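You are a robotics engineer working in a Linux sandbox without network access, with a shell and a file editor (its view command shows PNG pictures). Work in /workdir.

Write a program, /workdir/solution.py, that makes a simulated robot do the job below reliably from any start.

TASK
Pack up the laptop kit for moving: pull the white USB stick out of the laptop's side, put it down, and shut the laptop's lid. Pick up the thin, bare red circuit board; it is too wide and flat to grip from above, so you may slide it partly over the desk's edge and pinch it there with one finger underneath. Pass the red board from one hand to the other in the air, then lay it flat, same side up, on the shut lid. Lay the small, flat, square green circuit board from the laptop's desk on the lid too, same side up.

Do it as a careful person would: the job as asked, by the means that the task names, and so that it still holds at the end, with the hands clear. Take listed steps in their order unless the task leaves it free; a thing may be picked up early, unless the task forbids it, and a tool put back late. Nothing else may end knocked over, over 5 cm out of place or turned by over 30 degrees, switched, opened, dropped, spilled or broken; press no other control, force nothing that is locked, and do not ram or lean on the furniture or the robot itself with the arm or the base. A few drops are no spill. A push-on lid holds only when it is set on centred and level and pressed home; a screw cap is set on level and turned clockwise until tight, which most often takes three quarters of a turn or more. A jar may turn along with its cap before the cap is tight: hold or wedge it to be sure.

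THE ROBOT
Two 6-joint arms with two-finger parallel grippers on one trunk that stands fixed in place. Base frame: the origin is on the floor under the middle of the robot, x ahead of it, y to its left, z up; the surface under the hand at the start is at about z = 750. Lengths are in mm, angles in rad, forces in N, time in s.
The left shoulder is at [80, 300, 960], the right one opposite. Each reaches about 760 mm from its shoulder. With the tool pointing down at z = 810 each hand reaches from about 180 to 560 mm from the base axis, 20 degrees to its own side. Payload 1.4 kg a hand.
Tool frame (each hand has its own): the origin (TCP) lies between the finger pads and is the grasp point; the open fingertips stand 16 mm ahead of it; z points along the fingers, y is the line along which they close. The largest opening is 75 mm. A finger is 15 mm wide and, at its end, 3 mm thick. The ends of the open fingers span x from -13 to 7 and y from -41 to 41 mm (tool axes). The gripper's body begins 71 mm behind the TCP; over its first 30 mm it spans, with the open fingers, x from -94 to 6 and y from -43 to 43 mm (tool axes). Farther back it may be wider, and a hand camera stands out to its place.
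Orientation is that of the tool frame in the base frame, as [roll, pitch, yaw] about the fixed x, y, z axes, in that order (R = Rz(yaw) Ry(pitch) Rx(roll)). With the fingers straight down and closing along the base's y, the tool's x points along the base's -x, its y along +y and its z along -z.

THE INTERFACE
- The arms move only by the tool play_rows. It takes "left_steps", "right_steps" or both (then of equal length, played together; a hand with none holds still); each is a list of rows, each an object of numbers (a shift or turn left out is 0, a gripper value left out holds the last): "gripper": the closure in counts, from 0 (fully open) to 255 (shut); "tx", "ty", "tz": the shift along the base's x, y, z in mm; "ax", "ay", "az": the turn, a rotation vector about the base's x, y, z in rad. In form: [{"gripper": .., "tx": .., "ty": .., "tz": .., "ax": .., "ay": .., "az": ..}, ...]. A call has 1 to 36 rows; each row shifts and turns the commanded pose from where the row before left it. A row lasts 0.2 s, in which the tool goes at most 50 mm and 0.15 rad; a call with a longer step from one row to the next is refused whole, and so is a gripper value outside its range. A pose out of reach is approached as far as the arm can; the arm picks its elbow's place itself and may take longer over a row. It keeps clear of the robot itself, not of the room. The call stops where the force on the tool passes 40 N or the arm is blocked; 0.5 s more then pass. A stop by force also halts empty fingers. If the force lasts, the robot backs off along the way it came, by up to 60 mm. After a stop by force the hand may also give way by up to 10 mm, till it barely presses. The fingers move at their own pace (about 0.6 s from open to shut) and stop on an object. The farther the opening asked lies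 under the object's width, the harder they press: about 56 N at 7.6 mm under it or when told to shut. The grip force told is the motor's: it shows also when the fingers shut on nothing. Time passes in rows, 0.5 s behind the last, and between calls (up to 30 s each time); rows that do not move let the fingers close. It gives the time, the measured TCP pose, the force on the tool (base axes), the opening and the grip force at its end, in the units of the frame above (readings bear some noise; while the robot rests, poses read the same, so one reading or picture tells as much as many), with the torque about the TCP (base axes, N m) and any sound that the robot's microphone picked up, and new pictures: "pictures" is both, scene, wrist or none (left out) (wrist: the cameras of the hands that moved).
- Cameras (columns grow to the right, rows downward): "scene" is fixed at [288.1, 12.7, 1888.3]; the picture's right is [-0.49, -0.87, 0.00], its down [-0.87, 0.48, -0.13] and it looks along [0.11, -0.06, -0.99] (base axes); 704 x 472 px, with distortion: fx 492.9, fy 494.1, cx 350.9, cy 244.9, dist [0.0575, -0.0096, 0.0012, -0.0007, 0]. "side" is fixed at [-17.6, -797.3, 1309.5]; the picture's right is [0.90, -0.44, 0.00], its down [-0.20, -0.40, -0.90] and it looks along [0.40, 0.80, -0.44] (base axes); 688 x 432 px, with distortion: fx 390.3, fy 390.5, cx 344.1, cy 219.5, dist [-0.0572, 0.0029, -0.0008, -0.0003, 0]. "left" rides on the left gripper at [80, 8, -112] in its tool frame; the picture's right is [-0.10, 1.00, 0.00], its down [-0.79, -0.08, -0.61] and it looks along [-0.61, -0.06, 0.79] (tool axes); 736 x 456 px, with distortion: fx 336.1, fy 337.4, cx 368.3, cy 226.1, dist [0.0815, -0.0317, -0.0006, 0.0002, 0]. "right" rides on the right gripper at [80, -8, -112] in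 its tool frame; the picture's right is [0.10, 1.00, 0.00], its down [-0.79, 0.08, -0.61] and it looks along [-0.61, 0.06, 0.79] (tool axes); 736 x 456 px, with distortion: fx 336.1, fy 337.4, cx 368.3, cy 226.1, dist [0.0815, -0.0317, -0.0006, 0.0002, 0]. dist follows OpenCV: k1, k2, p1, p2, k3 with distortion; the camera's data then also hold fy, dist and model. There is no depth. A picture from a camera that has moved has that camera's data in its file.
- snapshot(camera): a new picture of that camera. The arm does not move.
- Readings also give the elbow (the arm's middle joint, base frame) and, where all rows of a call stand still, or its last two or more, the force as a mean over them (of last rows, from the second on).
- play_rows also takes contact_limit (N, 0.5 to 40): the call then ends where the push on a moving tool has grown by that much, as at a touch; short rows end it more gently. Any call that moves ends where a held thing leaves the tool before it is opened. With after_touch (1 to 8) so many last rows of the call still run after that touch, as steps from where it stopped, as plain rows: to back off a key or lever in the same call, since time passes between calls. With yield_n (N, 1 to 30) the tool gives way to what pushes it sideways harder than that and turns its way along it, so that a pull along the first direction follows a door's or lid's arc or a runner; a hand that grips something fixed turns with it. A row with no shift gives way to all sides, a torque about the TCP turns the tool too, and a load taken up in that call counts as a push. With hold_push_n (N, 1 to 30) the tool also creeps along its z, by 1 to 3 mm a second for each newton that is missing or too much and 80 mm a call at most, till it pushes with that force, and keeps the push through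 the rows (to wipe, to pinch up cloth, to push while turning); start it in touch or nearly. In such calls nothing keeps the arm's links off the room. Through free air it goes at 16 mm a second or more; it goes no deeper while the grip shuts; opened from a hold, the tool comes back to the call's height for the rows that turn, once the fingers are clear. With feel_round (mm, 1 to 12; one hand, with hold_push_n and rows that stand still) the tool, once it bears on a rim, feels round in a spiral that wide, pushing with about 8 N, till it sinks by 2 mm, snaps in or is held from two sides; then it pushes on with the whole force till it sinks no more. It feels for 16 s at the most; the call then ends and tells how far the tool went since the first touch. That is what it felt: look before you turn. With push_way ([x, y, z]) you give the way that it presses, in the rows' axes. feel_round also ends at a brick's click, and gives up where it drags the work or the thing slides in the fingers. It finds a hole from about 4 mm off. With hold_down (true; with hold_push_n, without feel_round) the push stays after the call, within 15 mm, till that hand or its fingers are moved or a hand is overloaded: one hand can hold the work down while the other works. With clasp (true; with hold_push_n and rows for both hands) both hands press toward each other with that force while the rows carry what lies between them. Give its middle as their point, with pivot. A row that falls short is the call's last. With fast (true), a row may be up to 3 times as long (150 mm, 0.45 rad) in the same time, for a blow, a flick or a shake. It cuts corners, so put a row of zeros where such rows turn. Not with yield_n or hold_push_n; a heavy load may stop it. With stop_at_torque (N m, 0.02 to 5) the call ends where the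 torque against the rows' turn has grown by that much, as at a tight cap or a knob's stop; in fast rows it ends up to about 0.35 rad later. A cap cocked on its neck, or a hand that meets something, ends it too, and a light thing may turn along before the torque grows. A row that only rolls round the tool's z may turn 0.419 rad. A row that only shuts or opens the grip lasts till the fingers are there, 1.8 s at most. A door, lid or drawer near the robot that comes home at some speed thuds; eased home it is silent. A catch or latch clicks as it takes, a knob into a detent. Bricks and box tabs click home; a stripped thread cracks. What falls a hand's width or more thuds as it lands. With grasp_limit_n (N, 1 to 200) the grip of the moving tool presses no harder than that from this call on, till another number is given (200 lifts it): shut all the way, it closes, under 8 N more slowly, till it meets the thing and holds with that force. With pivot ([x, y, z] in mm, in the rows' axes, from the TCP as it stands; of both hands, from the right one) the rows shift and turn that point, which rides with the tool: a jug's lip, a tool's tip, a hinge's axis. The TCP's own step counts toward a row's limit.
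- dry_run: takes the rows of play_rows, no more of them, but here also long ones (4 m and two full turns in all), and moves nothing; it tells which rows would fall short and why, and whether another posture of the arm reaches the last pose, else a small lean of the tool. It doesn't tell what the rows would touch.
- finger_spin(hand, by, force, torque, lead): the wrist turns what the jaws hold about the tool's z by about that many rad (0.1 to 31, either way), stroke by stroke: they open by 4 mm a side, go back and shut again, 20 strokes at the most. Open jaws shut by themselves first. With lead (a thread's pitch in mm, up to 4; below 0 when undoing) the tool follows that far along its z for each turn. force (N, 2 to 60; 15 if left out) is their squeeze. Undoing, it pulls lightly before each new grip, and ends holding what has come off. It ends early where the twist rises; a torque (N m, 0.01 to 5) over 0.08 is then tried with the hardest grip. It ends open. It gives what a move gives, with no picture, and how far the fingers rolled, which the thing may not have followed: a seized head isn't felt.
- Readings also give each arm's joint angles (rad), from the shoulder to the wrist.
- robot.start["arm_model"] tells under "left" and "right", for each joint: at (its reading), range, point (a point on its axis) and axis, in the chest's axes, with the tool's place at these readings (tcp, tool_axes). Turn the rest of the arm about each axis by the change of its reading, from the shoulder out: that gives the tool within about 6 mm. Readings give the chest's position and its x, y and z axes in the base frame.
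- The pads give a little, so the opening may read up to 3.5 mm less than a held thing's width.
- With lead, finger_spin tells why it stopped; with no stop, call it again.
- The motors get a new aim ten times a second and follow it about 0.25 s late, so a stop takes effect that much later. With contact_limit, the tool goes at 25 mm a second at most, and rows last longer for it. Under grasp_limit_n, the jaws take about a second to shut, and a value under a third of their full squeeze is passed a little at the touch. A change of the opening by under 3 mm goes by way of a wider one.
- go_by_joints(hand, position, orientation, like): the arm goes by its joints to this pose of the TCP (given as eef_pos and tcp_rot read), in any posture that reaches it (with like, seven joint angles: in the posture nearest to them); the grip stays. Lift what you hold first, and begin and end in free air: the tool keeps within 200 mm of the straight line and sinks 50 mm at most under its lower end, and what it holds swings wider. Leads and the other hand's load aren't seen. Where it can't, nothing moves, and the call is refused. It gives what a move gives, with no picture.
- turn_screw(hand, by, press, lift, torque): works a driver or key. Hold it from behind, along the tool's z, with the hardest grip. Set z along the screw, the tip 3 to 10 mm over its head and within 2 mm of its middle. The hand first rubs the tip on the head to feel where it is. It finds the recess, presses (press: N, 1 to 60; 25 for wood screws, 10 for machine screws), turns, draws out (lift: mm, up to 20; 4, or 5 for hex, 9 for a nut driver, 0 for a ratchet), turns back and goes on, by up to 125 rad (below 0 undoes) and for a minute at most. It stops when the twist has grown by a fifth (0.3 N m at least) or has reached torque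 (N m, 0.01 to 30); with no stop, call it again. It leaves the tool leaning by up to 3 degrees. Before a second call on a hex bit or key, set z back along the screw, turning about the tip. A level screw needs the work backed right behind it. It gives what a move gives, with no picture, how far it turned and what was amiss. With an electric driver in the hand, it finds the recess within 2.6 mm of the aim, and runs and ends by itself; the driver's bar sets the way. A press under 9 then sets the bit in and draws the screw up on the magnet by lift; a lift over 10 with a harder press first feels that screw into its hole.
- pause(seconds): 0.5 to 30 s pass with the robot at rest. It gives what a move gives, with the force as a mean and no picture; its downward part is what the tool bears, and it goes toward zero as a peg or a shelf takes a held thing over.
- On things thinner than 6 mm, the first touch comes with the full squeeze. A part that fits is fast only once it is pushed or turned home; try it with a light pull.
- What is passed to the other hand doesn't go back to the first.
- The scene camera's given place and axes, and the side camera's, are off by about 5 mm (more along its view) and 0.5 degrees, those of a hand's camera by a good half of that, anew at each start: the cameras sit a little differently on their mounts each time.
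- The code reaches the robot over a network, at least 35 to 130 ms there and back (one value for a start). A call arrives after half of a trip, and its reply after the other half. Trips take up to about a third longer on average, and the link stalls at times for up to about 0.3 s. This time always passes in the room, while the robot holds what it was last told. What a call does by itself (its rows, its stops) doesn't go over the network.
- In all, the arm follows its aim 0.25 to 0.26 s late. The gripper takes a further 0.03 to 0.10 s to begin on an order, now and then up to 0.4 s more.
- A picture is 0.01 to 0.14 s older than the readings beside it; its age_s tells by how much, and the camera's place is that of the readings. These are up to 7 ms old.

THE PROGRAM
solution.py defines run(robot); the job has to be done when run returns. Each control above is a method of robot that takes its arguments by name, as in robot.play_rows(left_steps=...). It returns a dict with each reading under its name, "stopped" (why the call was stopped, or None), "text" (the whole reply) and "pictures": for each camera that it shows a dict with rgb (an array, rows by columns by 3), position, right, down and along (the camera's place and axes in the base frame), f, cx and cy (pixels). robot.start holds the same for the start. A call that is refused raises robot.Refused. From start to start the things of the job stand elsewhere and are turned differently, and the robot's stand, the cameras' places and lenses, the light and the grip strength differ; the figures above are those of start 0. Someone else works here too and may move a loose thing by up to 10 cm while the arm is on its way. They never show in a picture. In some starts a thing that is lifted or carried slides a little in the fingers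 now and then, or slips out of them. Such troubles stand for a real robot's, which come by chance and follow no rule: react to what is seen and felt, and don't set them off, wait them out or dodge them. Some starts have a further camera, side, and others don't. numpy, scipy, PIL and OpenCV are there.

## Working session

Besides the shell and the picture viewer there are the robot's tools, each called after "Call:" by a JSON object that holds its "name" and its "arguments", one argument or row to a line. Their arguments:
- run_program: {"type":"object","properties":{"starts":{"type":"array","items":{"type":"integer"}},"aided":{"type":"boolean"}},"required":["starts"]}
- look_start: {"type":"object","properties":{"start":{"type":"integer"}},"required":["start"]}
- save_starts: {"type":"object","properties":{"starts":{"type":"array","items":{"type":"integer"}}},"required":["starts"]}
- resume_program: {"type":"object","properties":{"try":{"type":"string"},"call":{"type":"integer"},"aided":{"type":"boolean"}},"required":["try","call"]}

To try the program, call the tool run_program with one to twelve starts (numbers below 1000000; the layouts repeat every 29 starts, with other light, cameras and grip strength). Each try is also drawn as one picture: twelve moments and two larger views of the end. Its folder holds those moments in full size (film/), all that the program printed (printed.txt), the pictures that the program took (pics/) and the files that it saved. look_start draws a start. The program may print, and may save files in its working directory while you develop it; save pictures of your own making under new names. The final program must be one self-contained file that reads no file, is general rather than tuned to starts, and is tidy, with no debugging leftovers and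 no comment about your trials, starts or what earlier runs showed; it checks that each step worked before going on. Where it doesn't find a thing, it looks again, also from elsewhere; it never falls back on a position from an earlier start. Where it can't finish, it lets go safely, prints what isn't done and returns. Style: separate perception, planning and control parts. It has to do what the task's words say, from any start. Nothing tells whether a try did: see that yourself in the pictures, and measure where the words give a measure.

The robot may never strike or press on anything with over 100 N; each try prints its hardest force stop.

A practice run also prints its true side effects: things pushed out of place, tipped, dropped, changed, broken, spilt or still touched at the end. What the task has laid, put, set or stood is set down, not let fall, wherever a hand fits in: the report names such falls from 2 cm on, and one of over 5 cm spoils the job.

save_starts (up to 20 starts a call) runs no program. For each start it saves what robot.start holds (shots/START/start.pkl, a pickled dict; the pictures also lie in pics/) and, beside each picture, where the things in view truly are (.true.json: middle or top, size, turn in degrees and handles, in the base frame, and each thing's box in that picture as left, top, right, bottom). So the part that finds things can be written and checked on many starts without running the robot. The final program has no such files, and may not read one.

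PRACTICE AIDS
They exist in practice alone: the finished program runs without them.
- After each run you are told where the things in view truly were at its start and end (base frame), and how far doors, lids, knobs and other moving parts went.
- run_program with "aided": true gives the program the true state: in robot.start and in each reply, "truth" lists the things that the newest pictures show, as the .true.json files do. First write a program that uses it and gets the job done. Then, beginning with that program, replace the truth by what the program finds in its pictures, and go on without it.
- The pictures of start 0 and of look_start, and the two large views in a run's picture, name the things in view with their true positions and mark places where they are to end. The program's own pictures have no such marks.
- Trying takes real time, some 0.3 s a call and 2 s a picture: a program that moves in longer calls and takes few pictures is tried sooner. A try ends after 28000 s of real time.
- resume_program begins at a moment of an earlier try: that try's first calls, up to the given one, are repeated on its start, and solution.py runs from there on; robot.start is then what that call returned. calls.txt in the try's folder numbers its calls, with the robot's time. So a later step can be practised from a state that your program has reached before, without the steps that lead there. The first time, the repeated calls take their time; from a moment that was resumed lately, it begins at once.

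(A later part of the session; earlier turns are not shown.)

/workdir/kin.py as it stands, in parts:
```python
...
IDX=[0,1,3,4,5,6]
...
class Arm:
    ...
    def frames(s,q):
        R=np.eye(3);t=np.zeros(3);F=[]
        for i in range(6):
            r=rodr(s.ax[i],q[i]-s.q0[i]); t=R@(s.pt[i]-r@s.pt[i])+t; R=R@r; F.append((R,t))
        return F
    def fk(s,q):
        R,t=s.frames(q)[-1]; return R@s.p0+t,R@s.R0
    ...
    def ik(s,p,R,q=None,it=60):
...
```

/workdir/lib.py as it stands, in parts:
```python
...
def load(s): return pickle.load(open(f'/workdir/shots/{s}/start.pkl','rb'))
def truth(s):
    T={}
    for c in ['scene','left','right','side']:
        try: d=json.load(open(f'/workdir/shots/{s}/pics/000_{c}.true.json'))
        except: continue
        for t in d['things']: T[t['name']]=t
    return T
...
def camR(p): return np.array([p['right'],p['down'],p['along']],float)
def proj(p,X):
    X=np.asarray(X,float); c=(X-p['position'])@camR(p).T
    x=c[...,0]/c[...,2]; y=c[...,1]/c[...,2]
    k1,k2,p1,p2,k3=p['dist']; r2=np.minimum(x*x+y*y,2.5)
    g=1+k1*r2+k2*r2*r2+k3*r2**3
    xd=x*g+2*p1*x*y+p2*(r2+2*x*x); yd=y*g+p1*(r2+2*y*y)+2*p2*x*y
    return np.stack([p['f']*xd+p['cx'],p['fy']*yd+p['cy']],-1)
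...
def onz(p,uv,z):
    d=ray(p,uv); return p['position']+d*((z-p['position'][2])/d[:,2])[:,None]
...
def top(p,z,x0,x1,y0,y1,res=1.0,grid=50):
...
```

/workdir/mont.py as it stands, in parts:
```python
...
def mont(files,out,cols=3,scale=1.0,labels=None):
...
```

Call:
{"name": "run_program", "arguments": {
  "starts": [0,2,8,17],
  "aided": true
}}

```text
start 0: the program ran to its end; ended at 105 s after 100 calls; force stops 0; side effects: none; picture: runs/004_start0/film.png
truly, at the start (base frame, mm): white usb stick middle [486.0, 249.0, 761.0], turned 3.0 degrees; laptop lid middle [661.0, 48.0, 890.0], turned to 109.0 degrees (shut 0.0, open 109.0); bare circuit board middle [373.0, -271.0, 753.0], turned -64.0 degrees; laptop middle [494.0, 27.0, 761.0], turned 3.0 degrees; control board middle [359.0, -404.0, 755.0], turned 150.0 degrees; mouse receiver middle [448.0, 228.0, 761.0], turned 3.0 degrees; phone lead middle [383.0, 391.0, 758.0]; programmer lead middle [540.0, -266.0, 753.0]; laptop charging plug middle [571.0, 234.0, 761.0], turned 3.0 degrees; upload key middle [574.0, 201.0, 773.0], slid to -0.0 (shut 0.0, open 1.0); phone lead plug middle [549.0, 475.0, 843.0], turned -28.0 degrees; mouse middle [590.0, -385.0, 769.0], turned 0.0 degrees; phone charger middle [549.0, 475.0, 806.0], turned -28.0 degrees; phone lead connector middle [625.0, 298.0, 753.0], turned -59.0 degrees; mouse wheel middle [621.0, -385.0, 773.0], turned to 0.0 degrees (shut 0.0, open 360.0); plain power strip middle [592.0, 451.0, 764.0], turned -28.0 degrees
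truly, at the end (base frame, mm): white usb stick middle [486.0, 249.0, 761.0], turned 3.0 degrees; laptop lid middle [661.0, 48.0, 890.0], turned to 109.0 degrees (shut 0.0, open 109.0); bare circuit board middle [373.0, -271.0, 753.0], turned -64.0 degrees; laptop middle [494.0, 27.0, 761.0], turned 3.0 degrees; control board middle [359.0, -404.0, 755.0], turned 150.0 degrees; phone lead middle [383.0, 391.0, 758.0]; phone lead plug middle [549.0, 475.0, 843.0], turned -28.0 degrees; mouse receiver middle [448.0, 228.0, 761.0], turned 3.0 degrees; phone charger middle [549.0, 475.0, 806.0], turned -28.0 degrees; programmer lead middle [540.0, -266.0, 753.0]; mouse middle [590.0, -385.0, 769.0], turned 0.0 degrees; plain power strip middle [592.0, 451.0, 764.0], turned -28.0 degrees; laptop charging plug middle [571.0, 234.0, 761.0], turned 3.0 degrees; upload key middle [574.0, 201.0, 773.0], slid to -0.0 (shut 0.0, open 1.0); phone lead connector middle [625.0, 298.0, 753.0], turned -59.0 degrees; current sensor middle [255.0, 661.0, 754.0], turned 25.0 degrees
truly, parts that move: laptop lid turns from 0 (shut) to 109 (open) degrees: 109 at the start, 109 to 109 on the way, 109 at the end; upload key slides from 0 (shut) to 1 (open) mm: -0 at the start, -0 to -0 on the way, -0 at the end; mouse wheel turns from 0 (shut) to 360 (open) degrees: 0 at the start, 0 to 0 on the way, 0 at the end; laptop power key slides from 0 (shut) to 1 (open) mm: -0 at the start, -0 to -0 on the way, -0 at the end
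4, 293.2, 904.4] ['left']
left None [323. 160. 896.] [320.7, 160.5, 897.0] ['left']
left None [382. 211. 958.] [384.9, 211.5, 959.5] ['left']
left None [383. 222. 935.] [380.4, 222.6, 935.3] ['left']
left None [444. 127. 912.] [444.9, 125.9, 917.0] ['left']
left None [370. 117. 955.] [367.9, 117.8, 957.1] ['left']
left None [407. 178. 992.] [408.6, 176.7, 992.6] ['left']
left None [449.  25. 903.] [448.7, 24.1, 906.4] ['left']
left None [420. 257. 892.] [420.6, 257.4, 888.6] ['left']
left None [393. 176. 985.] [394.2, 175.7, 983.7] ['left']
left None [356.  42. 917.] [354.2, 43.1, 917.4] ['left']
left None [345. 250. 923.] [347.7, 250.3, 922.9] ['left']
left None [436. 167. 990.] [434.9, 166.4, 991.5] ['left']
left None [432. 124. 930.] [433.4, 123.7, 926.7] ['left']
left None [419. 139. 938.] [417.2, 139.1, 940.4] ['left']
left None [317. 156. 871.] [317.4, 155.7, 870.3] ['left']
left None [380. 222. 999.] [378.1, 221.1, 995.5] ['left']
left None [326. 123. 964.] [324.5, 123.4, 963.3] ['left']
right None [ 359. -205.  928.] [360.7, -204.1, 927.1] ['right']
right None [399. -47. 944.] [398.3, -49.4, 945.7] ['right']
right None [378. -91. 891.] [380.3, -91.1, 889.3] ['right']
right None [ 426. -122.  932.] [425.2, -123.7, 926.4] ['right']
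right None [373. -97. 981.] [371.3, -97.7, 980.6] ['right']
right None [ 458. -185.  975.] [457.3, -186.6, 975.7] ['right']
right None [337. -74. 909.] [336.9, -72.3, 906.7] ['right']
right None [ 463. -120.  927.] [463.2, -120.5, 929.9] ['right']
right None [ 450. -126.  990.] [448.6, -126.7, 983.2] ['right']
right None [388. -68. 988.] [386.8, -71.1, 988.4] ['right']
right None [441. -27. 889.] [440.9, -29.6, 893.4] ['right']
right None [ 437. -111.  905.] [439.1, -110.7, 900.6] ['right']
right None [ 397. -181.  959.] [399.1, -178.9, 959.9] ['right']
right None [439. -77. 887.] [435.5, -77.7, 887.4] ['right']
right None [ 391. -120.  998.] [392.0, -119.4, 996.5] ['right']
right None [431. -27. 945.] [429.5, -27.3, 946.5] ['right']
right None [ 307. -240.  968.] [307.7, -240.1, 966.6] ['right']
right None [335. -20. 935.] [332.9, -19.5, 937.2] ['right']
right None [ 376. -186.  970.] [377.8, -185.6, 969.3] ['right']
right None [ 431. -140.  899.] [432.4, -138.7, 903.0] ['right']
right None [454. -44. 945.] [453.5, -44.2, 947.7] ['right']
right None [437.   1. 922.] [437.6, 1.6, 924.8] ['right']
right None [ 436. -182.  864.] [436.7, -182.3, 861.5] ['right']
right None [ 441. -132.  928.] [440.4, -132.1, 929.7] ['right']

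start 2: the program ran to its end; ended at 103 s after 100 calls; force stops 0; side effects: none; picture: runs/004_start2/film.png
truly, at the start (base frame, mm): white usb stick middle [486.0, 199.0, 761.0], turned 3.0 degrees; laptop lid middle [661.0, -2.0, 890.0], turned to 109.0 degrees (shut 0.0, open 109.0); bare circuit board middle [326.0, -349.0, 753.0], turned 12.0 degrees; laptop middle [494.0, -23.0, 761.0], turned 3.0 degrees; control board middle [445.0, -436.0, 755.0], turned -12.0 degrees; phone lead middle [383.0, 341.0, 758.0]; mouse receiver middle [448.0, 178.0, 761.0], turned 3.0 degrees; programmer lead middle [540.0, -316.0, 753.0]; phone lead plug middle [549.0, 425.0, 843.0], turned -28.0 degrees; phone charger middle [549.0, 425.0, 806.0], turned -28.0 degrees; laptop charging plug middle [571.0, 184.0, 761.0], turned 3.0 degrees; plain power strip middle [592.0, 401.0, 764.0], turned -28.0 degrees; upload key middle [574.0, 151.0, 773.0], slid to -0.0 (shut 0.0, open 1.0); mouse middle [590.0, -435.0, 769.0], turned 0.0 degrees; laptop power key middle [593.0, -164.0, 773.0], slid to -0.0 (shut 0.0, open 1.0); phone lead connector middle [625.0, 248.0, 753.0], turned -59.0 degrees
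truly, at the end (base frame, mm): white usb stick middle [486.0, 199.0, 761.0], turned 3.0 degrees; laptop lid middle [661.0, -2.0, 890.0], turned to 109.0 degrees (shut 0.0, open 109.0); bare circuit board middle [326.0, -349.0, 753.0], turned 12.0 degrees; laptop middle [494.0, -23.0, 761.0], turned 3.0 degrees; control board middle [445.0, -436.0, 755.0], turned -12.0 degrees; phone lead middle [383.0, 341.0, 758.0]; phone lead plug middle [549.0, 425.0, 843.0], turned -28.0 degrees; phone charger middle [549.0, 425.0, 806.0], turned -28.0 degrees; programmer lead middle [540.0, -316.0, 753.0]; mouse receiver middle [448.0, 178.0, 761.0], turned 3.0 degrees; plain power strip middle [592.0, 401.0, 764.0], turned -28.0 degrees; mouse middle [590.0, -435.0, 769.0], turned 0.0 degrees; current sensor middle [255.0, 611.0, 754.0], turned 25.0 degrees; red load wire middle [293.0, 645.0, 785.0]; mouse wheel middle [621.0, -435.0, 773.0], turned to 0.0 degrees (shut 0.0, open 360.0); sensor wire middle [319.0, 666.0, 756.0]
truly, parts that move: laptop lid turns from 0 (shut) to 109 (open) degrees: 109 at the start, 109 to 109 on the way, 109 at the end; upload key slides from 0 (shut) to 1 (open) mm: -0 at the start, -0 to -0 on the way, -0 at the end; laptop power key slides from 0 (shut) to 1 (open) mm: -0 at the start, -0 to -0 on the way, -0 at the end; mouse wheel turns from 0 (shut) to 360 (open) degrees: 0 at the start, 0 to 0 on the way, 0 at the end
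] ['left']
left None [382. 161. 958.] [384.1, 161.0, 958.3] ['left']
left None [383. 172. 935.] [380.7, 172.9, 935.4] ['left']
left None [444.  77. 912.] [444.7, 75.8, 916.4] ['left']
left None [407. 128. 992.] [410.2, 126.6, 997.6] ['left']
left None [420. 207. 892.] [418.6, 208.1, 892.8] ['left']
left None [393. 126. 985.] [393.7, 125.4, 985.2] ['left']
left None [356.  -8. 917.] [354.3, -6.8, 918.3] ['left']
left None [345. 200. 923.] [346.5, 199.9, 921.3] ['left']
left None [436. 117. 990.] [434.7, 116.3, 991.5] ['left']
left None [432.  74. 930.] [433.2, 73.5, 927.7] ['left']
left None [317. 106. 871.] [318.7, 107.2, 870.7] ['left']
left None [380. 172. 999.] [378.7, 170.7, 995.0] ['left']
left None [326.  73. 964.] [324.3, 72.4, 964.6] ['left']
left None [359. 209. 928.] [358.9, 208.6, 926.2] ['left']
left None [420. 128. 972.] [418.3, 128.5, 972.4] ['left']
left None [440. 115. 878.] [442.7, 113.9, 875.2] ['left']
left None [426. 126. 932.] [425.0, 126.1, 927.9] ['left']
right None [ 373. -147.  981.] [372.8, -145.2, 978.4] ['right']
right None [ 458. -235.  975.] [457.3, -237.2, 976.3] ['right']
right None [ 337. -124.  909.] [336.9, -121.9, 907.5] ['right']
right None [ 463. -170.  927.] [460.7, -170.5, 927.3] ['right']
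right None [ 450. -176.  990.] [449.9, -176.6, 986.6] ['right']
right None [366.  -9. 934.] [363.5, -7.7, 937.8] ['right']
right None [ 388. -118.  988.] [389.2, -118.0, 984.3] ['right']
right None [441. -77. 889.] [441.9, -78.6, 893.5] ['right']
right None [ 437. -161.  905.] [438.0, -161.4, 901.1] ['right']
right None [ 397. -231.  959.] [399.8, -229.4, 960.0] ['right']
right None [ 439. -127.  887.] [436.0, -127.6, 888.2] ['right']
right None [ 391. -170.  998.] [391.6, -169.2, 996.4] ['right']
right None [431. -77. 945.] [429.9, -77.2, 946.6] ['right']
right None [ 307. -290.  968.] [307.9, -290.6, 966.9] ['right']
right None [335. -70. 935.] [333.0, -70.2, 936.8] ['right']
right None [ 376. -236.  970.] [376.7, -235.7, 968.5] ['right']
right None [ 431. -190.  899.] [432.8, -188.9, 903.8] ['right']
right None [454. -94. 945.] [453.6, -94.6, 946.6] ['right']
right None [437. -49. 922.] [435.3, -49.3, 924.8] ['right']
right None [ 436. -232.  864.] [436.8, -233.7, 861.8] ['right']
right None [ 441. -182.  928.] [440.5, -182.6, 929.3] ['right']
right None [418. -64. 911.] [418.5, -63.8, 905.1] ['right']
right None [ 384. -140.  910.] [383.4, -137.8, 906.6] ['right']
right None [ 417. -193.  885.] [418.2, -193.1, 882.9] ['right']

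start 8: the program ran to its end; ended at 103 s after 100 calls; force stops 0; side effects: none; picture: runs/004_start8/film.png
truly, at the start (base frame, mm): white usb stick middle [486.0, 299.0, 761.0], turned 3.0 degrees; laptop lid middle [661.0, 98.0, 890.0], turned to 109.0 degrees (shut 0.0, open 109.0); bare circuit board middle [416.0, -218.0, 753.0], turned 178.0 degrees; laptop middle [494.0, 77.0, 761.0], turned 3.0 degrees; control board middle [326.0, -320.0, 755.0], turned -50.0 degrees; mouse receiver middle [448.0, 278.0, 761.0], turned 3.0 degrees; phone lead middle [383.0, 441.0, 758.0]; programmer lead middle [540.0, -216.0, 753.0]; laptop charging plug middle [571.0, 284.0, 761.0], turned 3.0 degrees; upload key middle [574.0, 251.0, 773.0], slid to -0.0 (shut 0.0, open 1.0); mouse middle [590.0, -335.0, 769.0], turned 0.0 degrees; mouse wheel middle [621.0, -335.0, 773.0], turned to 0.0 degrees (shut 0.0, open 360.0); phone lead connector middle [625.0, 348.0, 753.0], turned -59.0 degrees; phone lead plug middle [549.0, 525.0, 843.0], turned -28.0 degrees; phone charger middle [549.0, 525.0, 806.0], turned -28.0 degrees; chip programmer middle [635.0, -176.0, 756.0], turned -24.0 degrees
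truly, at the end (base frame, mm): white usb stick middle [486.0, 299.0, 761.0], turned 3.0 degrees; laptop lid middle [661.0, 98.0, 890.0], turned to 109.0 degrees (shut 0.0, open 109.0); bare circuit board middle [416.0, -218.0, 753.0], turned 178.0 degrees; laptop middle [494.0, 77.0, 761.0], turned 3.0 degrees; control board middle [326.0, -320.0, 755.0], turned -50.0 degrees; phone lead middle [383.0, 441.0, 758.0]; mouse receiver middle [448.0, 278.0, 761.0], turned 3.0 degrees; phone charger middle [549.0, 525.0, 806.0], turned -28.0 degrees; laptop charging plug middle [571.0, 284.0, 761.0], turned 3.0 degrees; mouse middle [590.0, -335.0, 769.0], turned 0.0 degrees; upload key middle [574.0, 251.0, 773.0], slid to -0.0 (shut 0.0, open 1.0); programmer lead middle [540.0, -216.0, 753.0]; plain power strip middle [592.0, 501.0, 764.0], turned -28.0 degrees; phone lead connector middle [625.0, 348.0, 753.0], turned -59.0 degrees; laptop mains plug middle [669.0, 464.0, 803.0], turned -28.0 degrees; laptop charging lead middle [671.0, 386.0, 770.0]
truly, parts that move: laptop lid turns from 0 (shut) to 109 (open) degrees: 109 at the start, 109 to 109 on the way, 109 at the end; upload key slides from 0 (shut) to 1 (open) mm: -0 at the start, -0 to -0 on the way, -0 at the end; mouse wheel turns from 0 (shut) to 360 (open) degrees: 0 at the start, 0 to 0 on the way, 0 at the end; laptop power key slides from 0 (shut) to 1 (open) mm: -0 at the start, -0 to -0 on the way, -0 at the end
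379. 344. 904.] [378.8, 341.9, 903.3] ['left']
left None [323. 210. 896.] [321.1, 210.4, 895.9] ['left']
left None [382. 261. 958.] [382.4, 260.9, 955.7] ['left']
left None [383. 272. 935.] [381.2, 273.0, 935.8] ['left']
left None [444. 177. 912.] [444.8, 177.4, 910.8] ['left']
left None [451.  88. 912.] [450.1, 88.8, 915.6] ['left']
left None [379. 124. 985.] [379.1, 123.9, 984.7] ['left']
left None [370. 167. 955.] [370.8, 166.6, 955.0] ['left']
left None [457.  90. 970.] [456.6, 89.1, 971.9] ['left']
left None [407. 228. 992.] [406.8, 226.8, 990.9] ['left']
left None [449.  75. 903.] [448.0, 73.7, 905.1] ['left']
left None [420. 307. 892.] [420.2, 309.5, 889.1] ['left']
left None [393. 226. 985.] [393.3, 226.2, 984.8] ['left']
left None [375.  94. 899.] [374.1, 93.6, 902.3] ['left']
left None [399. 215. 933.] [398.1, 214.8, 929.7] ['left']
left None [403.  74. 927.] [401.5, 74.4, 928.6] ['left']
left None [356.  92. 917.] [355.9, 91.4, 915.4] ['left']
left None [345. 300. 923.] [346.9, 300.4, 921.5] ['left']
right None [ 381. -103.  862.] [377.6, -102.3, 864.7] ['right']
right None [356. -45. 869.] [356.9, -44.5, 871.2] ['right']
right None [436. -63. 990.] [438.5, -60.0, 994.8] ['right']
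right None [ 383. -186.  890.] [386.2, -185.3, 890.9] ['right']
right None [ 386. -135.  981.] [386.0, -134.1, 978.7] ['right']
right None [ 359. -155.  928.] [356.5, -154.2, 928.2] ['right']
right None [399.   3. 944.] [396.3, -1.0, 944.1] ['right']
right None [378. -41. 891.] [379.7, -40.1, 889.2] ['right']
right None [373. -47. 981.] [372.3, -46.5, 981.3] ['right']
right None [ 458. -135.  975.] [458.3, -135.9, 978.5] ['right']
right None [337. -24. 909.] [339.0, -18.6, 914.9] ['right']
right None [463. -70. 927.] [463.4, -70.8, 921.3] ['right']
right None [450. -76. 990.] [447.3, -76.1, 981.5] ['right']
right None [388. -18. 988.] [387.9, -21.4, 988.7] ['right']
right None [441.  23. 889.] [438.6, 19.0, 876.9] ['right']
right None [437. -61. 905.] [436.6, -60.5, 905.4] ['right']
right None [ 397. -131.  959.] [395.5, -130.4, 953.8] ['right']
right None [439. -27. 887.] [438.1, -26.8, 889.3] ['right']
right None [391. -70. 998.] [393.7, -67.9, 999.7] ['right']
right None [431.  23. 945.] [428.8, 22.1, 946.1] ['right']
right None [ 307. -190.  968.] [310.8, -189.7, 966.6] ['right']
right None [ 376. -136.  970.] [371.8, -137.4, 970.7] ['right']
right None [431. -90. 899.] [430.4, -88.8, 902.9] ['right']
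right None [ 436. -132.  864.] [435.6, -133.9, 866.1] ['right']

start 17: the program ran to its end; ended at 108 s after 100 calls; force stops 0; side effects: none; picture: runs/004_start17/film.png
truly, at the start (base frame, mm): white usb stick middle [436.0, 249.0, 761.0], turned 3.0 degrees; laptop lid middle [611.0, 48.0, 890.0], turned to 109.0 degrees (shut 0.0, open 109.0); bare circuit board middle [257.0, -273.0, 753.0], turned 17.0 degrees; laptop middle [444.0, 27.0, 761.0], turned 3.0 degrees; control board middle [383.0, -256.0, 755.0], turned -110.0 degrees; mouse receiver middle [398.0, 228.0, 761.0], turned 3.0 degrees; programmer lead middle [490.0, -266.0, 753.0]; phone lead middle [333.0, 391.0, 758.0]; laptop charging plug middle [521.0, 234.0, 761.0], turned 3.0 degrees; upload key middle [524.0, 201.0, 773.0], slid to -0.0 (shut 0.0, open 1.0); mouse middle [540.0, -385.0, 769.0], turned 0.0 degrees; phone lead plug middle [499.0, 475.0, 843.0], turned -28.0 degrees; phone charger middle [499.0, 475.0, 806.0], turned -28.0 degrees; phone lead connector middle [575.0, 298.0, 753.0], turned -59.0 degrees; chip programmer middle [585.0, -226.0, 756.0], turned -24.0 degrees; plain power strip middle [542.0, 451.0, 764.0], turned -28.0 degrees
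truly, at the end (base frame, mm): white usb stick middle [436.0, 249.0, 761.0], turned 3.0 degrees; laptop lid middle [611.0, 48.0, 890.0], turned to 109.0 degrees (shut 0.0, open 109.0); bare circuit board middle [257.0, -273.0, 753.0], turned 17.0 degrees; laptop middle [444.0, 27.0, 761.0], turned 3.0 degrees; control board middle [383.0, -256.0, 755.0], turned -110.0 degrees; phone lead middle [333.0, 391.0, 758.0]; phone lead plug middle [499.0, 475.0, 843.0], turned -28.0 degrees; phone charger middle [499.0, 475.0, 806.0], turned -28.0 degrees; mouse receiver middle [398.0, 228.0, 761.0], turned 3.0 degrees; mouse middle [540.0, -385.0, 769.0], turned 0.0 degrees; programmer lead middle [490.0, -266.0, 753.0]; plain power strip middle [542.0, 451.0, 764.0], turned -28.0 degrees; mouse wheel middle [571.0, -385.0, 773.0], turned to 0.0 degrees (shut 0.0, open 360.0); laptop charging plug middle [521.0, 234.0, 761.0], turned 3.0 degrees; upload key middle [524.0, 201.0, 773.0], slid to -0.0 (shut 0.0, open 1.0); phone lead connector middle [575.0, 298.0, 753.0], turned -59.0 degrees
truly, parts that move: laptop lid turns from 0 (shut) to 109 (open) degrees: 109 at the start, 109 to 109 on the way, 109 at the end; upload key slides from 0 (shut) to 1 (open) mm: -0 at the start, -0 to -0 on the way, -0 at the end; laptop power key slides from 0 (shut) to 1 (open) mm: -0 at the start, -0 to -0 on the way, -0 at the end; mouse wheel turns from 0 (shut) to 360 (open) degrees: 0 at the start, 0 to 0 on the way, 0 at the end
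357.9, 211.2, 957.4] ['left']
left None [358. 222. 935.] [354.8, 222.7, 934.6] ['left']
left None [356. 182. 962.] [354.8, 183.3, 963.8] ['left']
left None [400. 127. 912.] [400.2, 126.1, 909.6] ['left']
left None [348. 117. 955.] [346.9, 118.6, 957.0] ['left']
left None [392. 204. 929.] [393.8, 202.8, 927.6] ['left']
left None [348. 168. 969.] [346.7, 170.2, 969.6] ['left']
left None [374. 178. 992.] [377.0, 177.0, 993.9] ['left']
left None [404.  25. 903.] [402.3, 25.1, 903.4] ['left']
left None [383. 257. 892.] [384.1, 257.5, 889.2] ['left']
left None [364. 176. 985.] [366.1, 174.7, 986.7] ['left']
left None [352.  44. 899.] [350.5, 44.7, 901.1] ['left']
left None [395. 167. 990.] [396.3, 164.0, 988.8] ['left']
left None [392. 124. 930.] [392.2, 124.4, 928.0] ['left']
left None [383. 139. 938.] [381.2, 139.5, 939.8] ['left']
left None [312. 156. 871.] [313.5, 155.7, 870.4] ['left']
left None [355. 222. 999.] [354.7, 220.9, 995.4] ['left']
left None [369. 101. 944.] [368.0, 101.6, 945.4] ['left']
right None [354. -91. 891.] [355.3, -91.7, 888.5] ['right']
right None [ 410. -185.  975.] [408.2, -185.7, 973.9] ['right']
right None [325. -74. 909.] [326.6, -70.8, 912.7] ['right']
right None [ 413. -120.  927.] [413.9, -120.7, 923.5] ['right']
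right None [ 404. -126.  990.] [402.0, -127.1, 983.1] ['right']
right None [361. -68. 988.] [360.4, -70.9, 987.9] ['right']
right None [398. -27. 889.] [398.6, -29.5, 892.8] ['right']
right None [ 396. -111.  905.] [396.1, -111.1, 901.5] ['right']
right None [ 368. -181.  959.] [370.6, -178.8, 961.9] ['right']
right None [397. -77. 887.] [393.1, -77.9, 888.0] ['right']
right None [ 363. -120.  998.] [364.2, -119.2, 997.3] ['right']
right None [391. -27. 945.] [389.5, -26.7, 945.8] ['right']
right None [ 305. -240.  968.] [307.2, -239.8, 966.7] ['right']
right None [ 353. -186.  970.] [348.8, -186.9, 970.3] ['right']
right None [ 391. -140.  899.] [392.1, -138.5, 902.4] ['right']
right None [407. -44. 945.] [406.1, -43.7, 945.7] ['right']
right None [395.   1. 922.] [395.6, 0.7, 927.8] ['right']
right None [402. -66. 939.] [402.4, -68.7, 939.2] ['right']
right None [ 394. -182.  864.] [394.9, -182.9, 861.4] ['right']
right None [ 398. -132.  928.] [397.4, -132.3, 929.5] ['right']
right None [382. -14. 911.] [382.4, -13.9, 905.3] ['right']
right None [358. -90. 910.] [359.6, -87.0, 907.0] ['right']
right None [ 381. -143.  885.] [382.4, -143.7, 882.6] ['right']
right None [360. -35. 962.] [357.8, -35.9, 962.4] ['right']
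```

```bash
cd /workdir; cat > t2.py <<'E'
from lib import *; from kin import *
from scipy.optimize import least_squares
import sys
tm=cv2.cvtColor(cv2.imread('v/tmpl.png'),cv2.COLOR_BGR2GRAY).astype(np.float32)
def moved(p,x):
    q=dict(p);R=camR(p)@Rot.from_rotvec(x[3:]).as_matrix().T
    q['position']=p['position']+x[:3];q['right'],q['down'],q['along']=R;return q
def fitpose(p,X,uv):
    r=least_squares(lambda x:(proj(moved(p,x),X)-uv).ravel(),np.zeros(6),loss='soft_l1',f_scale=0.5,x_scale=[1,1,1,.005,.005,.005])
    return moved(p,r.x),np.hypot(*r.fun.reshape(-1,2).T)
def locate(p,c,tm=tm):
    dx,dy=c[0]-494,c[1]-27
    for it,(S,h) in enumerate([(80,40),(30,30),(10,24),(6,24)]):
        g=cv2.cvtColor(top(p,772,340+dx,680+dx,-200+dy,300+dy,0.5,0),cv2.COLOR_BGR2GRAY).astype(np.float32)
        g=cv2.GaussianBlur(g,(0,0),2.0)
        X=[];U=[]
        for v in range(250,490,30):
            for u in range(190,860,30):
                t=tm[v-h:v+h,u-h:u+h]; w=g[v-h-S:v+h+S,u-h-S:u+h+S]
                if w.shape!=(2*h+2*S,)*2 or t.std()<5: continue
                r=cv2.matchTemplate(w,t,cv2.TM_CCOEFF_NORMED);_,m,_,(a,b)=cv2.minMaxLoc(r)
                if m<(0.7 if it<2 else 0.85) or a in(0,2*S) or b in (0,2*S): continue
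                a2=a+0.5*(r[b,a-1]-r[b,a+1])/(r[b,a-1]-2*r[b,a]+r[b,a+1]); b2=b+0.5*(r[b-1,a]-r[b+1,a])/(r[b-1,a]-2*r[b,a]+r[b+1,a])
                X.append([680+dx-v/2,300+dy-u/2,772]);U.append(proj(p,[680+dx-(v+b2-S)/2,300+dy-(u+a2-S)/2,772]))
        if len(X)<12: return None
        X=np.array(X);U=np.array(U)
        H,m=cv2.findHomography(X[:,:2],onz(p,U,772)[:,:2],cv2.RANSAC,3 if it<2 else 1.5)
        if H is None: return None
        m=m.ravel()>0
        if m.sum()<10: return None
        p,res=fitpose(p,X[m],U[m])
    return p,X[m],U[m],np.median(res)
if __name__=='__main__':
  out={}
  for s in (0,2,8,17):
    st,log=pickle.load(open(f'runs/004_start{s}/cal.pkl','rb'));c=truth(s)['laptop']['centre']
    for side,pc,Rc,r in log:
        p=r['pictures'][side];L=locate(p,c)
        if L is None or len(L[1])<40: continue
        q,X,U,res=L
        out.setdefault((s,side),[]).append((np.array(r[side+'_joint angles'])[IDX],p,q,X,U,pc,Rc))
        dR=Rot.from_matrix(camR(q).T@camR(p)).as_rotvec()
        if s==0: print(side,len(X),round(res,2),np.round(q['position']-p['position'],1),np.round(np.degrees(dR),1),np.round(np.degrees(camR(p)@dR),1))
  for k in out:
    for e in out[k]: e[1].pop('rgb');e[2].pop('rgb')
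  pickle.dump(out,open('calfit.pkl','wb'));print({k:len(v) for k,v in out.items()})
E
time python3 t2.py
```

```text
left 93 0.25 [-1.8 -0.1 -1. ] [-1.7  0.1  1.2] [-0.7  0.8 -1.8]
left 78 0.27 [-2.3 -1.6 -5.2] [-1.7  0.7  1.2] [-0.4  0.2 -2.1]
left 79 0.18 [ 1.8  5.2 -1. ] [-1.6 -0.6  1.9] [ 1.3  0.7 -2.1]
left 96 0.28 [-3.8 -1.  -7.1] [-1.   0.1  2.2] [-0.9  0.9 -2.1]
left 75 0.29 [ 1.   2.5 -0.9] [-2.  -0.3  1. ] [ 0.7  0.5 -2.1]
left 122 0.18 [ 0.1  5.9 -1.9] [-1.2  0.3  1.5] [ 0.7  0.4 -1.8]
left 77 0.31 [-0.4 -1.2 -1.9] [-1.9 -0.3  0.8] [-0.9  0.5 -1.8]
left 53 0.42 [-6.   0.2 -5. ] [-0.9  0.3  2.3] [-1.1  1.3 -1.9]
left 56 0.17 [-4.5 -1.7 -2.4] [-1.7  0.7  0.4] [-1.   1.  -1.2]
left 68 0.21 [-5.9  2.  -3.6] [-1.   0.3  2.1] [-0.8  1.7 -1.3]
left 71 0.25 [-2.2 -0.8 -3.7] [-1.8  0.5  0.9] [-0.7  0.6 -1.9]
left 104 0.2 [ 0.3  0.1 -6.5] [-1.9 -0.5  2. ] [-0.1  0.4 -2.8]
left 73 0.17 [-2.2 -1.4 -1. ] [-1.6  0.5  0.9] [-0.6  0.5 -1.7]
left 67 0.27 [-3.4 -0.4 -6.8] [-1.1  0.5  2.1] [-0.7  0.8 -2.2]
left 79 0.22 [-4.2 -1.  -3.4] [-0.8  0.2  1.8] [-0.9  1.5 -1. ]
left 79 0.16 [-2.8 -0.9 -3.6] [-1.9  0.6  0.8] [-0.8  0.8 -1.8]
left 132 0.23 [ 0.2 -0.2 -3.7] [-1.7  0.7  1.4] [-0.1  0.3 -2.2]
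left 101 0.22 [ 0.8 -0.4 -1.9] [-1.2  0.2  1.5] [-0.8  0.4 -1.7]
left 54 0.25 [-3.   0.  -9.3] [-2.  -0.6  1.2] [-0.9  0.9 -2.1]
left 125 0.29 [-0.5 -0.1 -1.6] [-1.3  0.6  1.2] [-0.4  0.4 -1.8]
left 60 0.25 [-6.6  3.2 -9.1] [-1.4 -0.6  2.3] [-1.1  1.8 -1.8]
left 53 0.44 [-4.8 -2.5 -2.8] [-1.2  0.8  1.3] [-0.9  1.  -1.4]
left 94 0.2 [-3.5 -2.1 -4.4] [-1.9  0.2  0.9] [-1.1  0.8 -1.6]
left 139 0.18 [ -3.4   1.4 -10.1] [-2.1  0.1  1.8] [-0.8  0.7 -2.5]
right 119 0.19 [ 0.1  3.7 -2.6] [-0.9 -0.2  0.7] [ 0.   0.1 -1.2]
right 153 0.19 [ 0.1  3.9 -3.9] [-1.2 -0.7  0.7] [-0.5 -0.1 -1.5]
right 117 0.21 [ 0.6  4.  -4.4] [-1.2 -0.8  0.6] [-0.8  0.4 -1.2]
right 120 0.16 [-0.6  4.5 -3.1] [-1.2 -0.2  0.7] [ 0.3  0.2 -1.4]
right 84 0.17 [ 0.9  3.4 -2. ] [-1.  -0.6  0.6] [-0.5 -0.  -1.2]
right 70 0.19 [-3.4  5.3 -2.4] [-0.8 -0.8  1. ] [ 0.8  0.2 -1.4]
right 62 0.23 [-1.   4.8 -4.9] [-1.5 -0.7  0.8] [-1.3  0.8 -1. ]
right 130 0.15 [-1.5  3.9 -1.6] [-1.2 -0.5  0.4] [ 0.4 -0.  -1.3]
right 72 0.2 [-1.8  1.4 -6.4] [-0.9 -0.9  0.9] [-1.1  1.  -0.5]
right 114 0.25 [-0.4  4.3 -3.1] [-1.1 -0.8  0.7] [-0.1 -0.5 -1.4]
right 151 0.23 [ 0.6  4.2 -2.5] [-1.2 -0.6  0.6] [-0.2 -0.  -1.5]
right 58 0.24 [ 0.1  4.9 -1.1] [-1.3 -0.2  0.7] [-0.4  0.  -1.5]
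right 60 0.2 [-0.4  1.8 -3.8] [-1.3 -0.5  0.5] [-0.7  0.7 -1.1]
right 122 0.19 [-1.2  4.6 -2.8] [-1.3 -0.5  0.6] [ 0.3  0.1 -1.5]
right 100 0.19 [-2.3  4.8  0.1] [-0.8 -0.7  0.9] [ 0.6  0.4 -1.2]
right 152 0.2 [-2.5  5.7 -6.1] [-1.  -0.3  0.9] [ 0.3  0.  -1.4]
right 151 0.16 [-0.5  4.9 -2.2] [-1.  -0.6  0.9] [ 0.1  0.2 -1.5]
right 137 0.18 [-2.4  4.  -1.4] [-1.1 -0.5  0.6] [ 0.7  0.4 -1.1]
right 153 0.14 [-3.2  5.1 -3.3] [-1.  -0.4  0.9] [ 0.8  0.4 -1.1]
right 141 0.17 [-0.7  4.6 -4.1] [-1.1 -0.7  0.9] [ 0.  -0.1 -1.6]
right 96 0.24 [-1.6  4.6 -0.2] [-1.  -0.6  0.7] [ 0.7  0.2 -1.1]
right 112 0.22 [ 0.5  3.5 -4.3] [-0.8 -0.4  0.9] [-0.6 -0.  -1.2]
{(0, 'left'): 24, (0, 'right'): 22, (2, 'left'): 24, (2, 'right'): 23, (8, 'left'): 24, (8, 'right'): 18, (17, 'left'): 24, (17, 'right'): 22}
real	1m44.431s
user	1m37.792s
sys	0m11.566s
```

```bash
cd /workdir; cat > t3.py <<'E'
from lib import *; from kin import *
from scipy.optimize import least_squares
np.set_printoptions(precision=2,suppress=True,linewidth=170)
D=pickle.load(open('calfit.pkl','rb'))
def grav(a,q):
    F=a.frames(q)
    coms=[(1,(a.pt[1]+a.pt[2])/2,1.47),(2,(a.pt[2]+a.pt[3])/2,0.98),(3,a.pt[4],0.47),(4,a.pt[5]+[0,0,30],0.4),(5,a.pt[5]+[-5,0,-50],0.6)]
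    tau=np.zeros(6)
    for j in range(6):
        Rj,tj=F[j];pj=Rj@a.pt[j]+tj;aj=Rj@a.ax[j]
        for i,c,m in coms:
            if i>=j: tau[j]+=aj@np.cross(F[i][0]@c+F[i][1]-pj,[0,0,-9.81*m])/1000
    return tau
def fit(key,use,verbose=True):
    s,side=key;a=Arm(load(s),side);E=D[key]
    G=[grav(a,e[0]) for e in E]
    Q=[a.ik(e[5],e[6],e[0])[0]-e[0] for e in E]
    mounts=[]
    for e in E:
        p,R=a.fk(e[0]);mounts.append((R.T@(e[1]['position']-p),R.T@camR(e[1]).T))
    sig=np.r_[[.03]*6,[3]*3,[.006]*3,[.003]*6,[.005]*6,[.5]*6,[.02]*6,[2]*3,[.003]*3]*np.repeat(use,6)+1e-9
    def pose(x,i):
        e=E[i];q=e[0]+x[:6]+x[12:18]*G[i]+x[18:24]*np.tanh(G[i]/0.05)+x[24:30]*Q[i]+x[30:36]*(e[0]-a.q0)
        p,R=a.fk(q);Rb=Rot.from_rotvec(x[39:42]).as_matrix();p=Rb@(p-a.pt[0])+a.pt[0]+x[36:39];R=Rb@R
        c=dict(e[1]);c['position']=p+R@(mounts[i][0]+x[6:9]);c['right'],c['down'],c['along']=(R@Rot.from_rotvec(x[9:12]).as_matrix()@mounts[i][1]).T
        return c
    def f(z):
        x=z*sig;return np.concatenate([(proj(pose(x,i),E[i][3][::6])-E[i][4][::6]).ravel()/2 for i in range(len(E))]+[z])
    r=least_squares(f,np.zeros(42),max_nfev=8);x=r.x*sig
    dp=np.array([pose(x,i)['position']-E[i][2]['position'] for i in range(len(E))])
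    dr=np.array([Rot.from_matrix(camR(pose(x,i)).T@camR(E[i][2])).as_rotvec() for i in range(len(E))])
    print(key,use,'px',round(2*np.sqrt(np.mean(r.fun[:-42]**2)),2),'dp',dp.std(0),'dr',np.degrees(dr.std(0)))
    if verbose:
        print('   off',np.degrees(x[:6]),'cam',x[6:9],np.degrees(x[9:12]))
        for n,k in (('sag',2),('play',3),('lag',4),('scale',5),('base',6)):
            if use[k]: print('   ',n,x[6*k:6*k+6]*(57.3 if k<4 else 1 if k!=5 else 100))
if __name__=='__main__':
  for key in D:
    fit(key,[1,1,0,0,0,0,0]); fit(key,[1,1,1,1,0,0,0]); fit(key,[1,1,1,1,1,1,1])
E
time python3 t3.py
```

```text
(0, 'left') [1, 1, 0, 0, 0, 0, 0] px 1.11 dp [1.14 1.44 1.38] dr [0.38 0.19 0.16]
   off [-0.48  0.93 -0.35 -0.04 -1.13  1.67] cam [-2.14  1.12 -1.31] [ 0.14 -0.2  -0.14]
(0, 'left') [1, 1, 1, 1, 0, 0, 0] px 0.91 dp [1.16 0.81 1.12] dr [0.17 0.16 0.14]
   off [-0.47 -0.49  0.23 -0.58 -1.07  1.63] cam [-2.43  1.53  0.74] [ 0.26 -0.12 -0.14]
    sag [0.   0.07 0.04 0.16 0.11 0.  ]
    play [ 0.   -0.01  0.01  0.14  0.18  0.12]
(0, 'left') [1, 1, 1, 1, 1, 1, 1] px 0.45 dp [0.6  0.64 0.8 ] dr [0.13 0.11 0.09]
   off [-0.2  -0.09 -0.42 -0.77 -1.17  1.72] cam [-2.5   1.13  1.  ] [ 0.16 -0.11 -0.11]
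    sag [-0.    0.02  0.11  0.17  0.04  0.  ]
    play [-0.   -0.   -0.01  0.17  0.1   0.12]
    lag [-0.59 -0.03 -0.02 -0.02 -0.21 -0.04]
    scale [-0.17  0.49  0.22  0.17  0.06 -0.07]
    base [-1.96  3.49 -1.43  0.   -0.    0.  ]
(0, 'right') [1, 1, 0, 0, 0, 0, 0] px 0.94 dp [0.95 1.35 0.86] dr [0.2  0.19 0.1 ]
   off [ 0.17  0.6  -0.02 -0.19  0.39 -0.83] cam [-2.15  3.72 -0.91] [ 0.16  0.06 -0.15]
(0, 'right') [1, 1, 1, 1, 0, 0, 0] px 0.84 dp [0.67 1.36 0.83] dr [0.2  0.16 0.12]
   off [ 0.09  0.19 -0.12 -0.59  0.29 -0.89] cam [-2.59  3.62  0.52] [ 0.14  0.11 -0.15]
    sag [-0.    0.02  0.05  0.15  0.01  0.  ]
    play [-0.    0.01 -0.    0.3   0.04  0.08]
(0, 'right') [1, 1, 1, 1, 1, 1, 1] px 0.42 dp [0.67 0.65 0.59] dr [0.12 0.15 0.07]
   off [-0.1  -0.   -0.27 -0.19  0.31 -0.98] cam [-1.61  3.46  1.85] [ 0.1  -0.02 -0.13]
    sag [-0.    0.01  0.08  0.11  0.02  0.  ]
    play [-0.    0.   -0.01  0.22  0.06  0.12]
    lag [-0.63 -0.02  0.01  0.01 -0.27 -0.04]
    scale [ 0.13  0.31 -0.05 -0.28  0.08  0.15]
    base [-0.15  2.41 -0.48 -0.   -0.   -0.  ]
(2, 'left') [1, 1, 0, 0, 0, 0, 0] px 1.13 dp [0.97 1.31 1.68] dr [0.21 0.14 0.15]
   off [ 0.    0.55 -0.2   0.06  0.19  0.08] cam [1.05 1.46 0.17] [ 0.27 -0.61 -0.05]
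(2, 'left') [1, 1, 1, 1, 0, 0, 0] px 0.99 dp [0.98 1.02 1.38] dr [0.15 0.14 0.14]
   off [ 0.05 -0.63  0.42 -0.72  0.3   0.05] cam [0.15 1.63 1.43] [ 0.35 -0.46 -0.06]
    sag [ 0.    0.07  0.02  0.22 -0.09 -0.  ]
    play [ 0.   -0.02  0.01  0.19  0.09 -0.01]
(2, 'left') [1, 1, 1, 1, 1, 1, 1] px 0.5 dp [0.67 0.85 1.05] dr [0.17 0.15 0.08]
   off [ 0.07 -0.29  0.11 -0.57  0.2   0.09] cam [0.06 1.29 1.15] [ 0.29 -0.48 -0.05]
    sag [-0.    0.05  0.07  0.06 -0.01  0.  ]
    play [-0.   -0.01  0.    0.06  0.06  0.12]
    lag [-0.78 -0.07 -0.08 -0.11 -0.3  -0.3 ]
    scale [ 0.02  0.1  -0.13 -0.26  0.32 -0.04]
    base [-0.16  0.14 -0.85  0.   -0.   -0.  ]
(2, 'right') [1, 1, 0, 0, 0, 0, 0] px 2.12 dp [1.6  3.53 1.46] dr [0.65 0.39 0.36]
   off [-0.8   0.56 -0.1   1.44 -0.54 -1.72] cam [ 3.    0.44 -1.55] [ 0.33  0.83 -0.07]
(2, 'right') [1, 1, 1, 1, 0, 0, 0] px 1.68 dp [0.95 3.29 1.71] dr [0.53 0.24 0.25]
   off [-0.77  2.33 -1.3   2.46 -0.47 -1.75] cam [ 4.18 -0.75 -0.36] [ 0.1   0.5  -0.03]
    sag [ 0.   -0.08 -0.09  0.59 -0.67 -0.  ]
    play [-0.    0.06 -0.04 -0.11 -0.05 -0.14]
(2, 'right') [1, 1, 1, 1, 1, 1, 1] px 0.54 dp [1.28 0.74 0.95] dr [0.12 0.17 0.11]
   off [-0.08  0.25 -1.16  2.45 -0.47 -1.3 ] cam [ 6.68  0.21 -0.98] [ 0.2  -0.23 -0.07]
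    sag [ 0.    0.12  0.1   0.1  -0.03 -0.  ]
    play [ 0.    0.01 -0.03  0.2   0.05 -0.24]
    lag [-0.79 -0.08 -0.04 -0.13 -0.09  0.04]
    scale [-0.56 -1.11  0.44  0.21  0.14 -0.13]
    base [ 8.63  0.64 -0.42 -0.01 -0.01 -0.  ]
(8, 'left') [1, 1, 0, 0, 0, 0, 0] px 2.38 dp [1.58 1.84 1.17] dr [0.42 0.22 0.18]
   off [ 0.59  0.05 -0.13  1.47  2.44 -0.3 ] cam [ 3.96  0.43 -3.17] [-0.42 -0.03  0.01]
(8, 'left') [1, 1, 1, 1, 0, 0, 0] px 1.38 dp [2.39 2.04 1.3 ] dr [0.28 0.37 0.21]
   off [ 0.42  2.28 -1.9   2.51  2.17 -0.23] cam [ 4.17 -0.98 -2.4 ] [-0.69 -0.26  0.03]
    sag [-0.   -0.1  -0.01  0.55 -0.13 -0.  ]
    play [-0.    0.06 -0.05 -0.04 -0.21 -0.05]
(8, 'left') [1, 1, 1, 1, 1, 1, 1] px 0.52 dp [1.05 1.   0.87] dr [0.18 0.16 0.16]
   off [ 0.62  0.27 -1.04  1.96  2.06 -0.23] cam [ 2.22 -0.14 -5.2 ] [-0.56 -0.22  0.02]
    sag [-0.    0.09  0.12  0.28 -0.01 -0.  ]
    play [ 0.    0.01 -0.03  0.05  0.09 -0.05]
    lag [-0.57 -0.18 -0.13 -0.02 -0.09  0.03]
    scale [-0.66 -0.94  0.22  0.26  0.11 -0.07]
    base [ 6.55 -1.23 -1.21  0.   -0.01 -0.  ]
(8, 'right') [1, 1, 0, 0, 0, 0, 0] px 10.51 dp [9.28 7.74 5.17] dr [1.3  1.31 0.86]
   off [ 1.76 -0.52  4.31 -8.43  0.21  2.09] cam [ 11.7   -9.32 -15.75] [-1.19 -1.77 -0.05]
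(8, 'right') [1, 1, 1, 1, 0, 0, 0] px 9.1 dp [10.71  4.66  6.31] dr [0.81 1.39 0.57]
   off [  2.74  -7.33   2.   -10.27   2.03   2.93] cam [  4.17 -10.26 -17.29] [-1.71 -0.56  0.19]
    sag [-0.    0.71  0.78  0.95  0.26  0.05]
    play [ 0.   -0.2   0.06 -0.26 -0.37  2.57]
(8, 'right') [1, 1, 1, 1, 1, 1, 1] px 5.04 dp [7.02 3.61 6.1 ] dr [0.78 1.2  0.62]
   off [ 1.35 -9.03 -0.83 -6.92  2.41  3.76] cam [  2.4  -10.07  -8.92] [-1.47  0.05  0.34]
    sag [-0.    0.82  0.83 -1.18  0.11  0.03]
    play [ 0.   -0.25 -0.02 -0.29  0.27  1.77]
    lag [-0.36  0.45 -1.86  1.58 -0.41 -1.02]
    scale [ 3.83 -0.81  5.58 -2.98  3.34  0.33]
    base [-10.17  -0.39   4.18  -0.    -0.     0.  ]
(17, 'left') [1, 1, 0, 0, 0, 0, 0] px 1.62 dp [1.42 1.71 2.83] dr [0.52 0.32 0.23]
   off [ 0.37  0.05  0.7  -2.27  0.62  1.04] cam [ 6.63 -0.23 -6.84] [-0.41 -0.91 -0.07]
(17, 'left') [1, 1, 1, 1, 0, 0, 0] px 0.95 dp [1.2  1.45 2.32] dr [0.24 0.34 0.15]
   off [ 0.59 -2.68  1.78 -3.39  0.97  1.09] cam [ 4.45  0.96 -5.69] [-0.13 -0.42 -0.08]
    sag [-0.    0.16  0.12 -0.01  0.18  0.  ]
    play [-0.   -0.07  0.05  0.13  0.25  0.02]
(17, 'left') [1, 1, 1, 1, 1, 1, 1] px 0.58 dp [0.62 0.93 1.34] dr [0.16 0.19 0.11]
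   off [ 0.33 -0.88  0.76 -3.07  1.12  0.92] cam [ 4.88  1.51 -5.32] [-0.02 -0.45 -0.07]
    sag [0.   0.02 0.08 0.09 0.06 0.  ]
    play [-0.   -0.02  0.02  0.1   0.08  0.16]
    lag [-0.63 -0.03 -0.03  0.04 -0.1  -0.18]
    scale [ 0.12  0.86 -0.25 -0.38 -0.19  0.06]
    base [-6.26  0.1  -1.1   0.   -0.   -0.  ]
(17, 'right') [1, 1, 0, 0, 0, 0, 0] px 1.15 dp [1.65 1.2  1.04] dr [0.26 0.24 0.18]
   off [-0.23  0.59 -0.   -0.99 -1.29  0.56] cam [ 0.46 -0.04 -8.65] [ 0.16 -0.85  0.01]
(17, 'right') [1, 1, 1, 1, 0, 0, 0] px 0.87 dp [1.54 1.   0.71] dr [0.12 0.23 0.12]
   off [-0.24 -1.32  1.05 -2.26 -1.31  0.51] cam [-1.63  0.59 -8.95] [ 0.28 -0.49  0.02]
    sag [-0.    0.1   0.13 -0.09  0.22  0.  ]
    play [-0.   -0.04  0.03 -0.03  0.01  0.04]
(17, 'right') [1, 1, 1, 1, 1, 1, 1] px 0.45 dp [0.85 0.93 0.69] dr [0.12 0.18 0.09]
   off [-0.45 -0.96  0.66 -1.81 -1.47  0.39] cam [-2.1  -0.29 -4.91] [ 0.16 -0.35  0.02]
    sag [-0.   -0.    0.14  0.04  0.03  0.  ]
    play [ 0.   -0.03  0.02 -0.03 -0.    0.15]
    lag [-0.77 -0.04 -0.02  0.04 -0.06  0.06]
    scale [ 0.2   1.16 -0.38 -0.82 -0.74  0.01]
    base [-2.11 -0.34 -0.45 -0.   -0.   -0.  ]
real	0m23.502s
user	0m36.376s
sys	0m0.144s
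```

```bash
cd /workdir; cat > t4.py <<'E'
from lib import *; from mont import mont
def box(im,p,lo,hi,sc,off,col):
    C=np.array([[x,y,z] for x in (lo[0],hi[0]) for y in (lo[1],hi[1]) for z in (lo[2],hi[2])],float)
    for i in range(8):
        for j in range(i):
            if bin(i^j).count('1')==1:
                P=(proj(p,np.linspace(C[i],C[j],30))-off+0.5)*sc
                for q in P: cv2.circle(im,tuple(int(v) for v in q),1,col,-1)
L=[]
for s in (10,14,34,20,35,1):
    p=load(s)['pictures']['side'];c=truth(s)['laptop']['centre']
    u,v=proj(p,[220,-250*np.sign(-p['position'][1]),760]).astype(int);u0=max(0,min(688-260,u-130));v0=max(0,min(432-220,v-110))
    im=p['rgb'][v0:v0+220,u0:u0+260,::-1];im=(255*(im/255.)**0.6).astype(np.uint8)
    im=cv2.resize(im,None,fx=2.4,fy=2.4,interpolation=cv2.INTER_CUBIC)
    box(im,p,[-110,-420,833],[170,420,893],2.4,[u0,v0],(0,255,255))
    box(im,p,[c[0]-229,c[1]-450,725],[c[0]+271,c[1]+450,750],2.4,[u0,v0],(0,0,255))
    L.append(im)
mont(L,'v/a.png',3)
E
python3 t4.py
```

```text
(no output)
```

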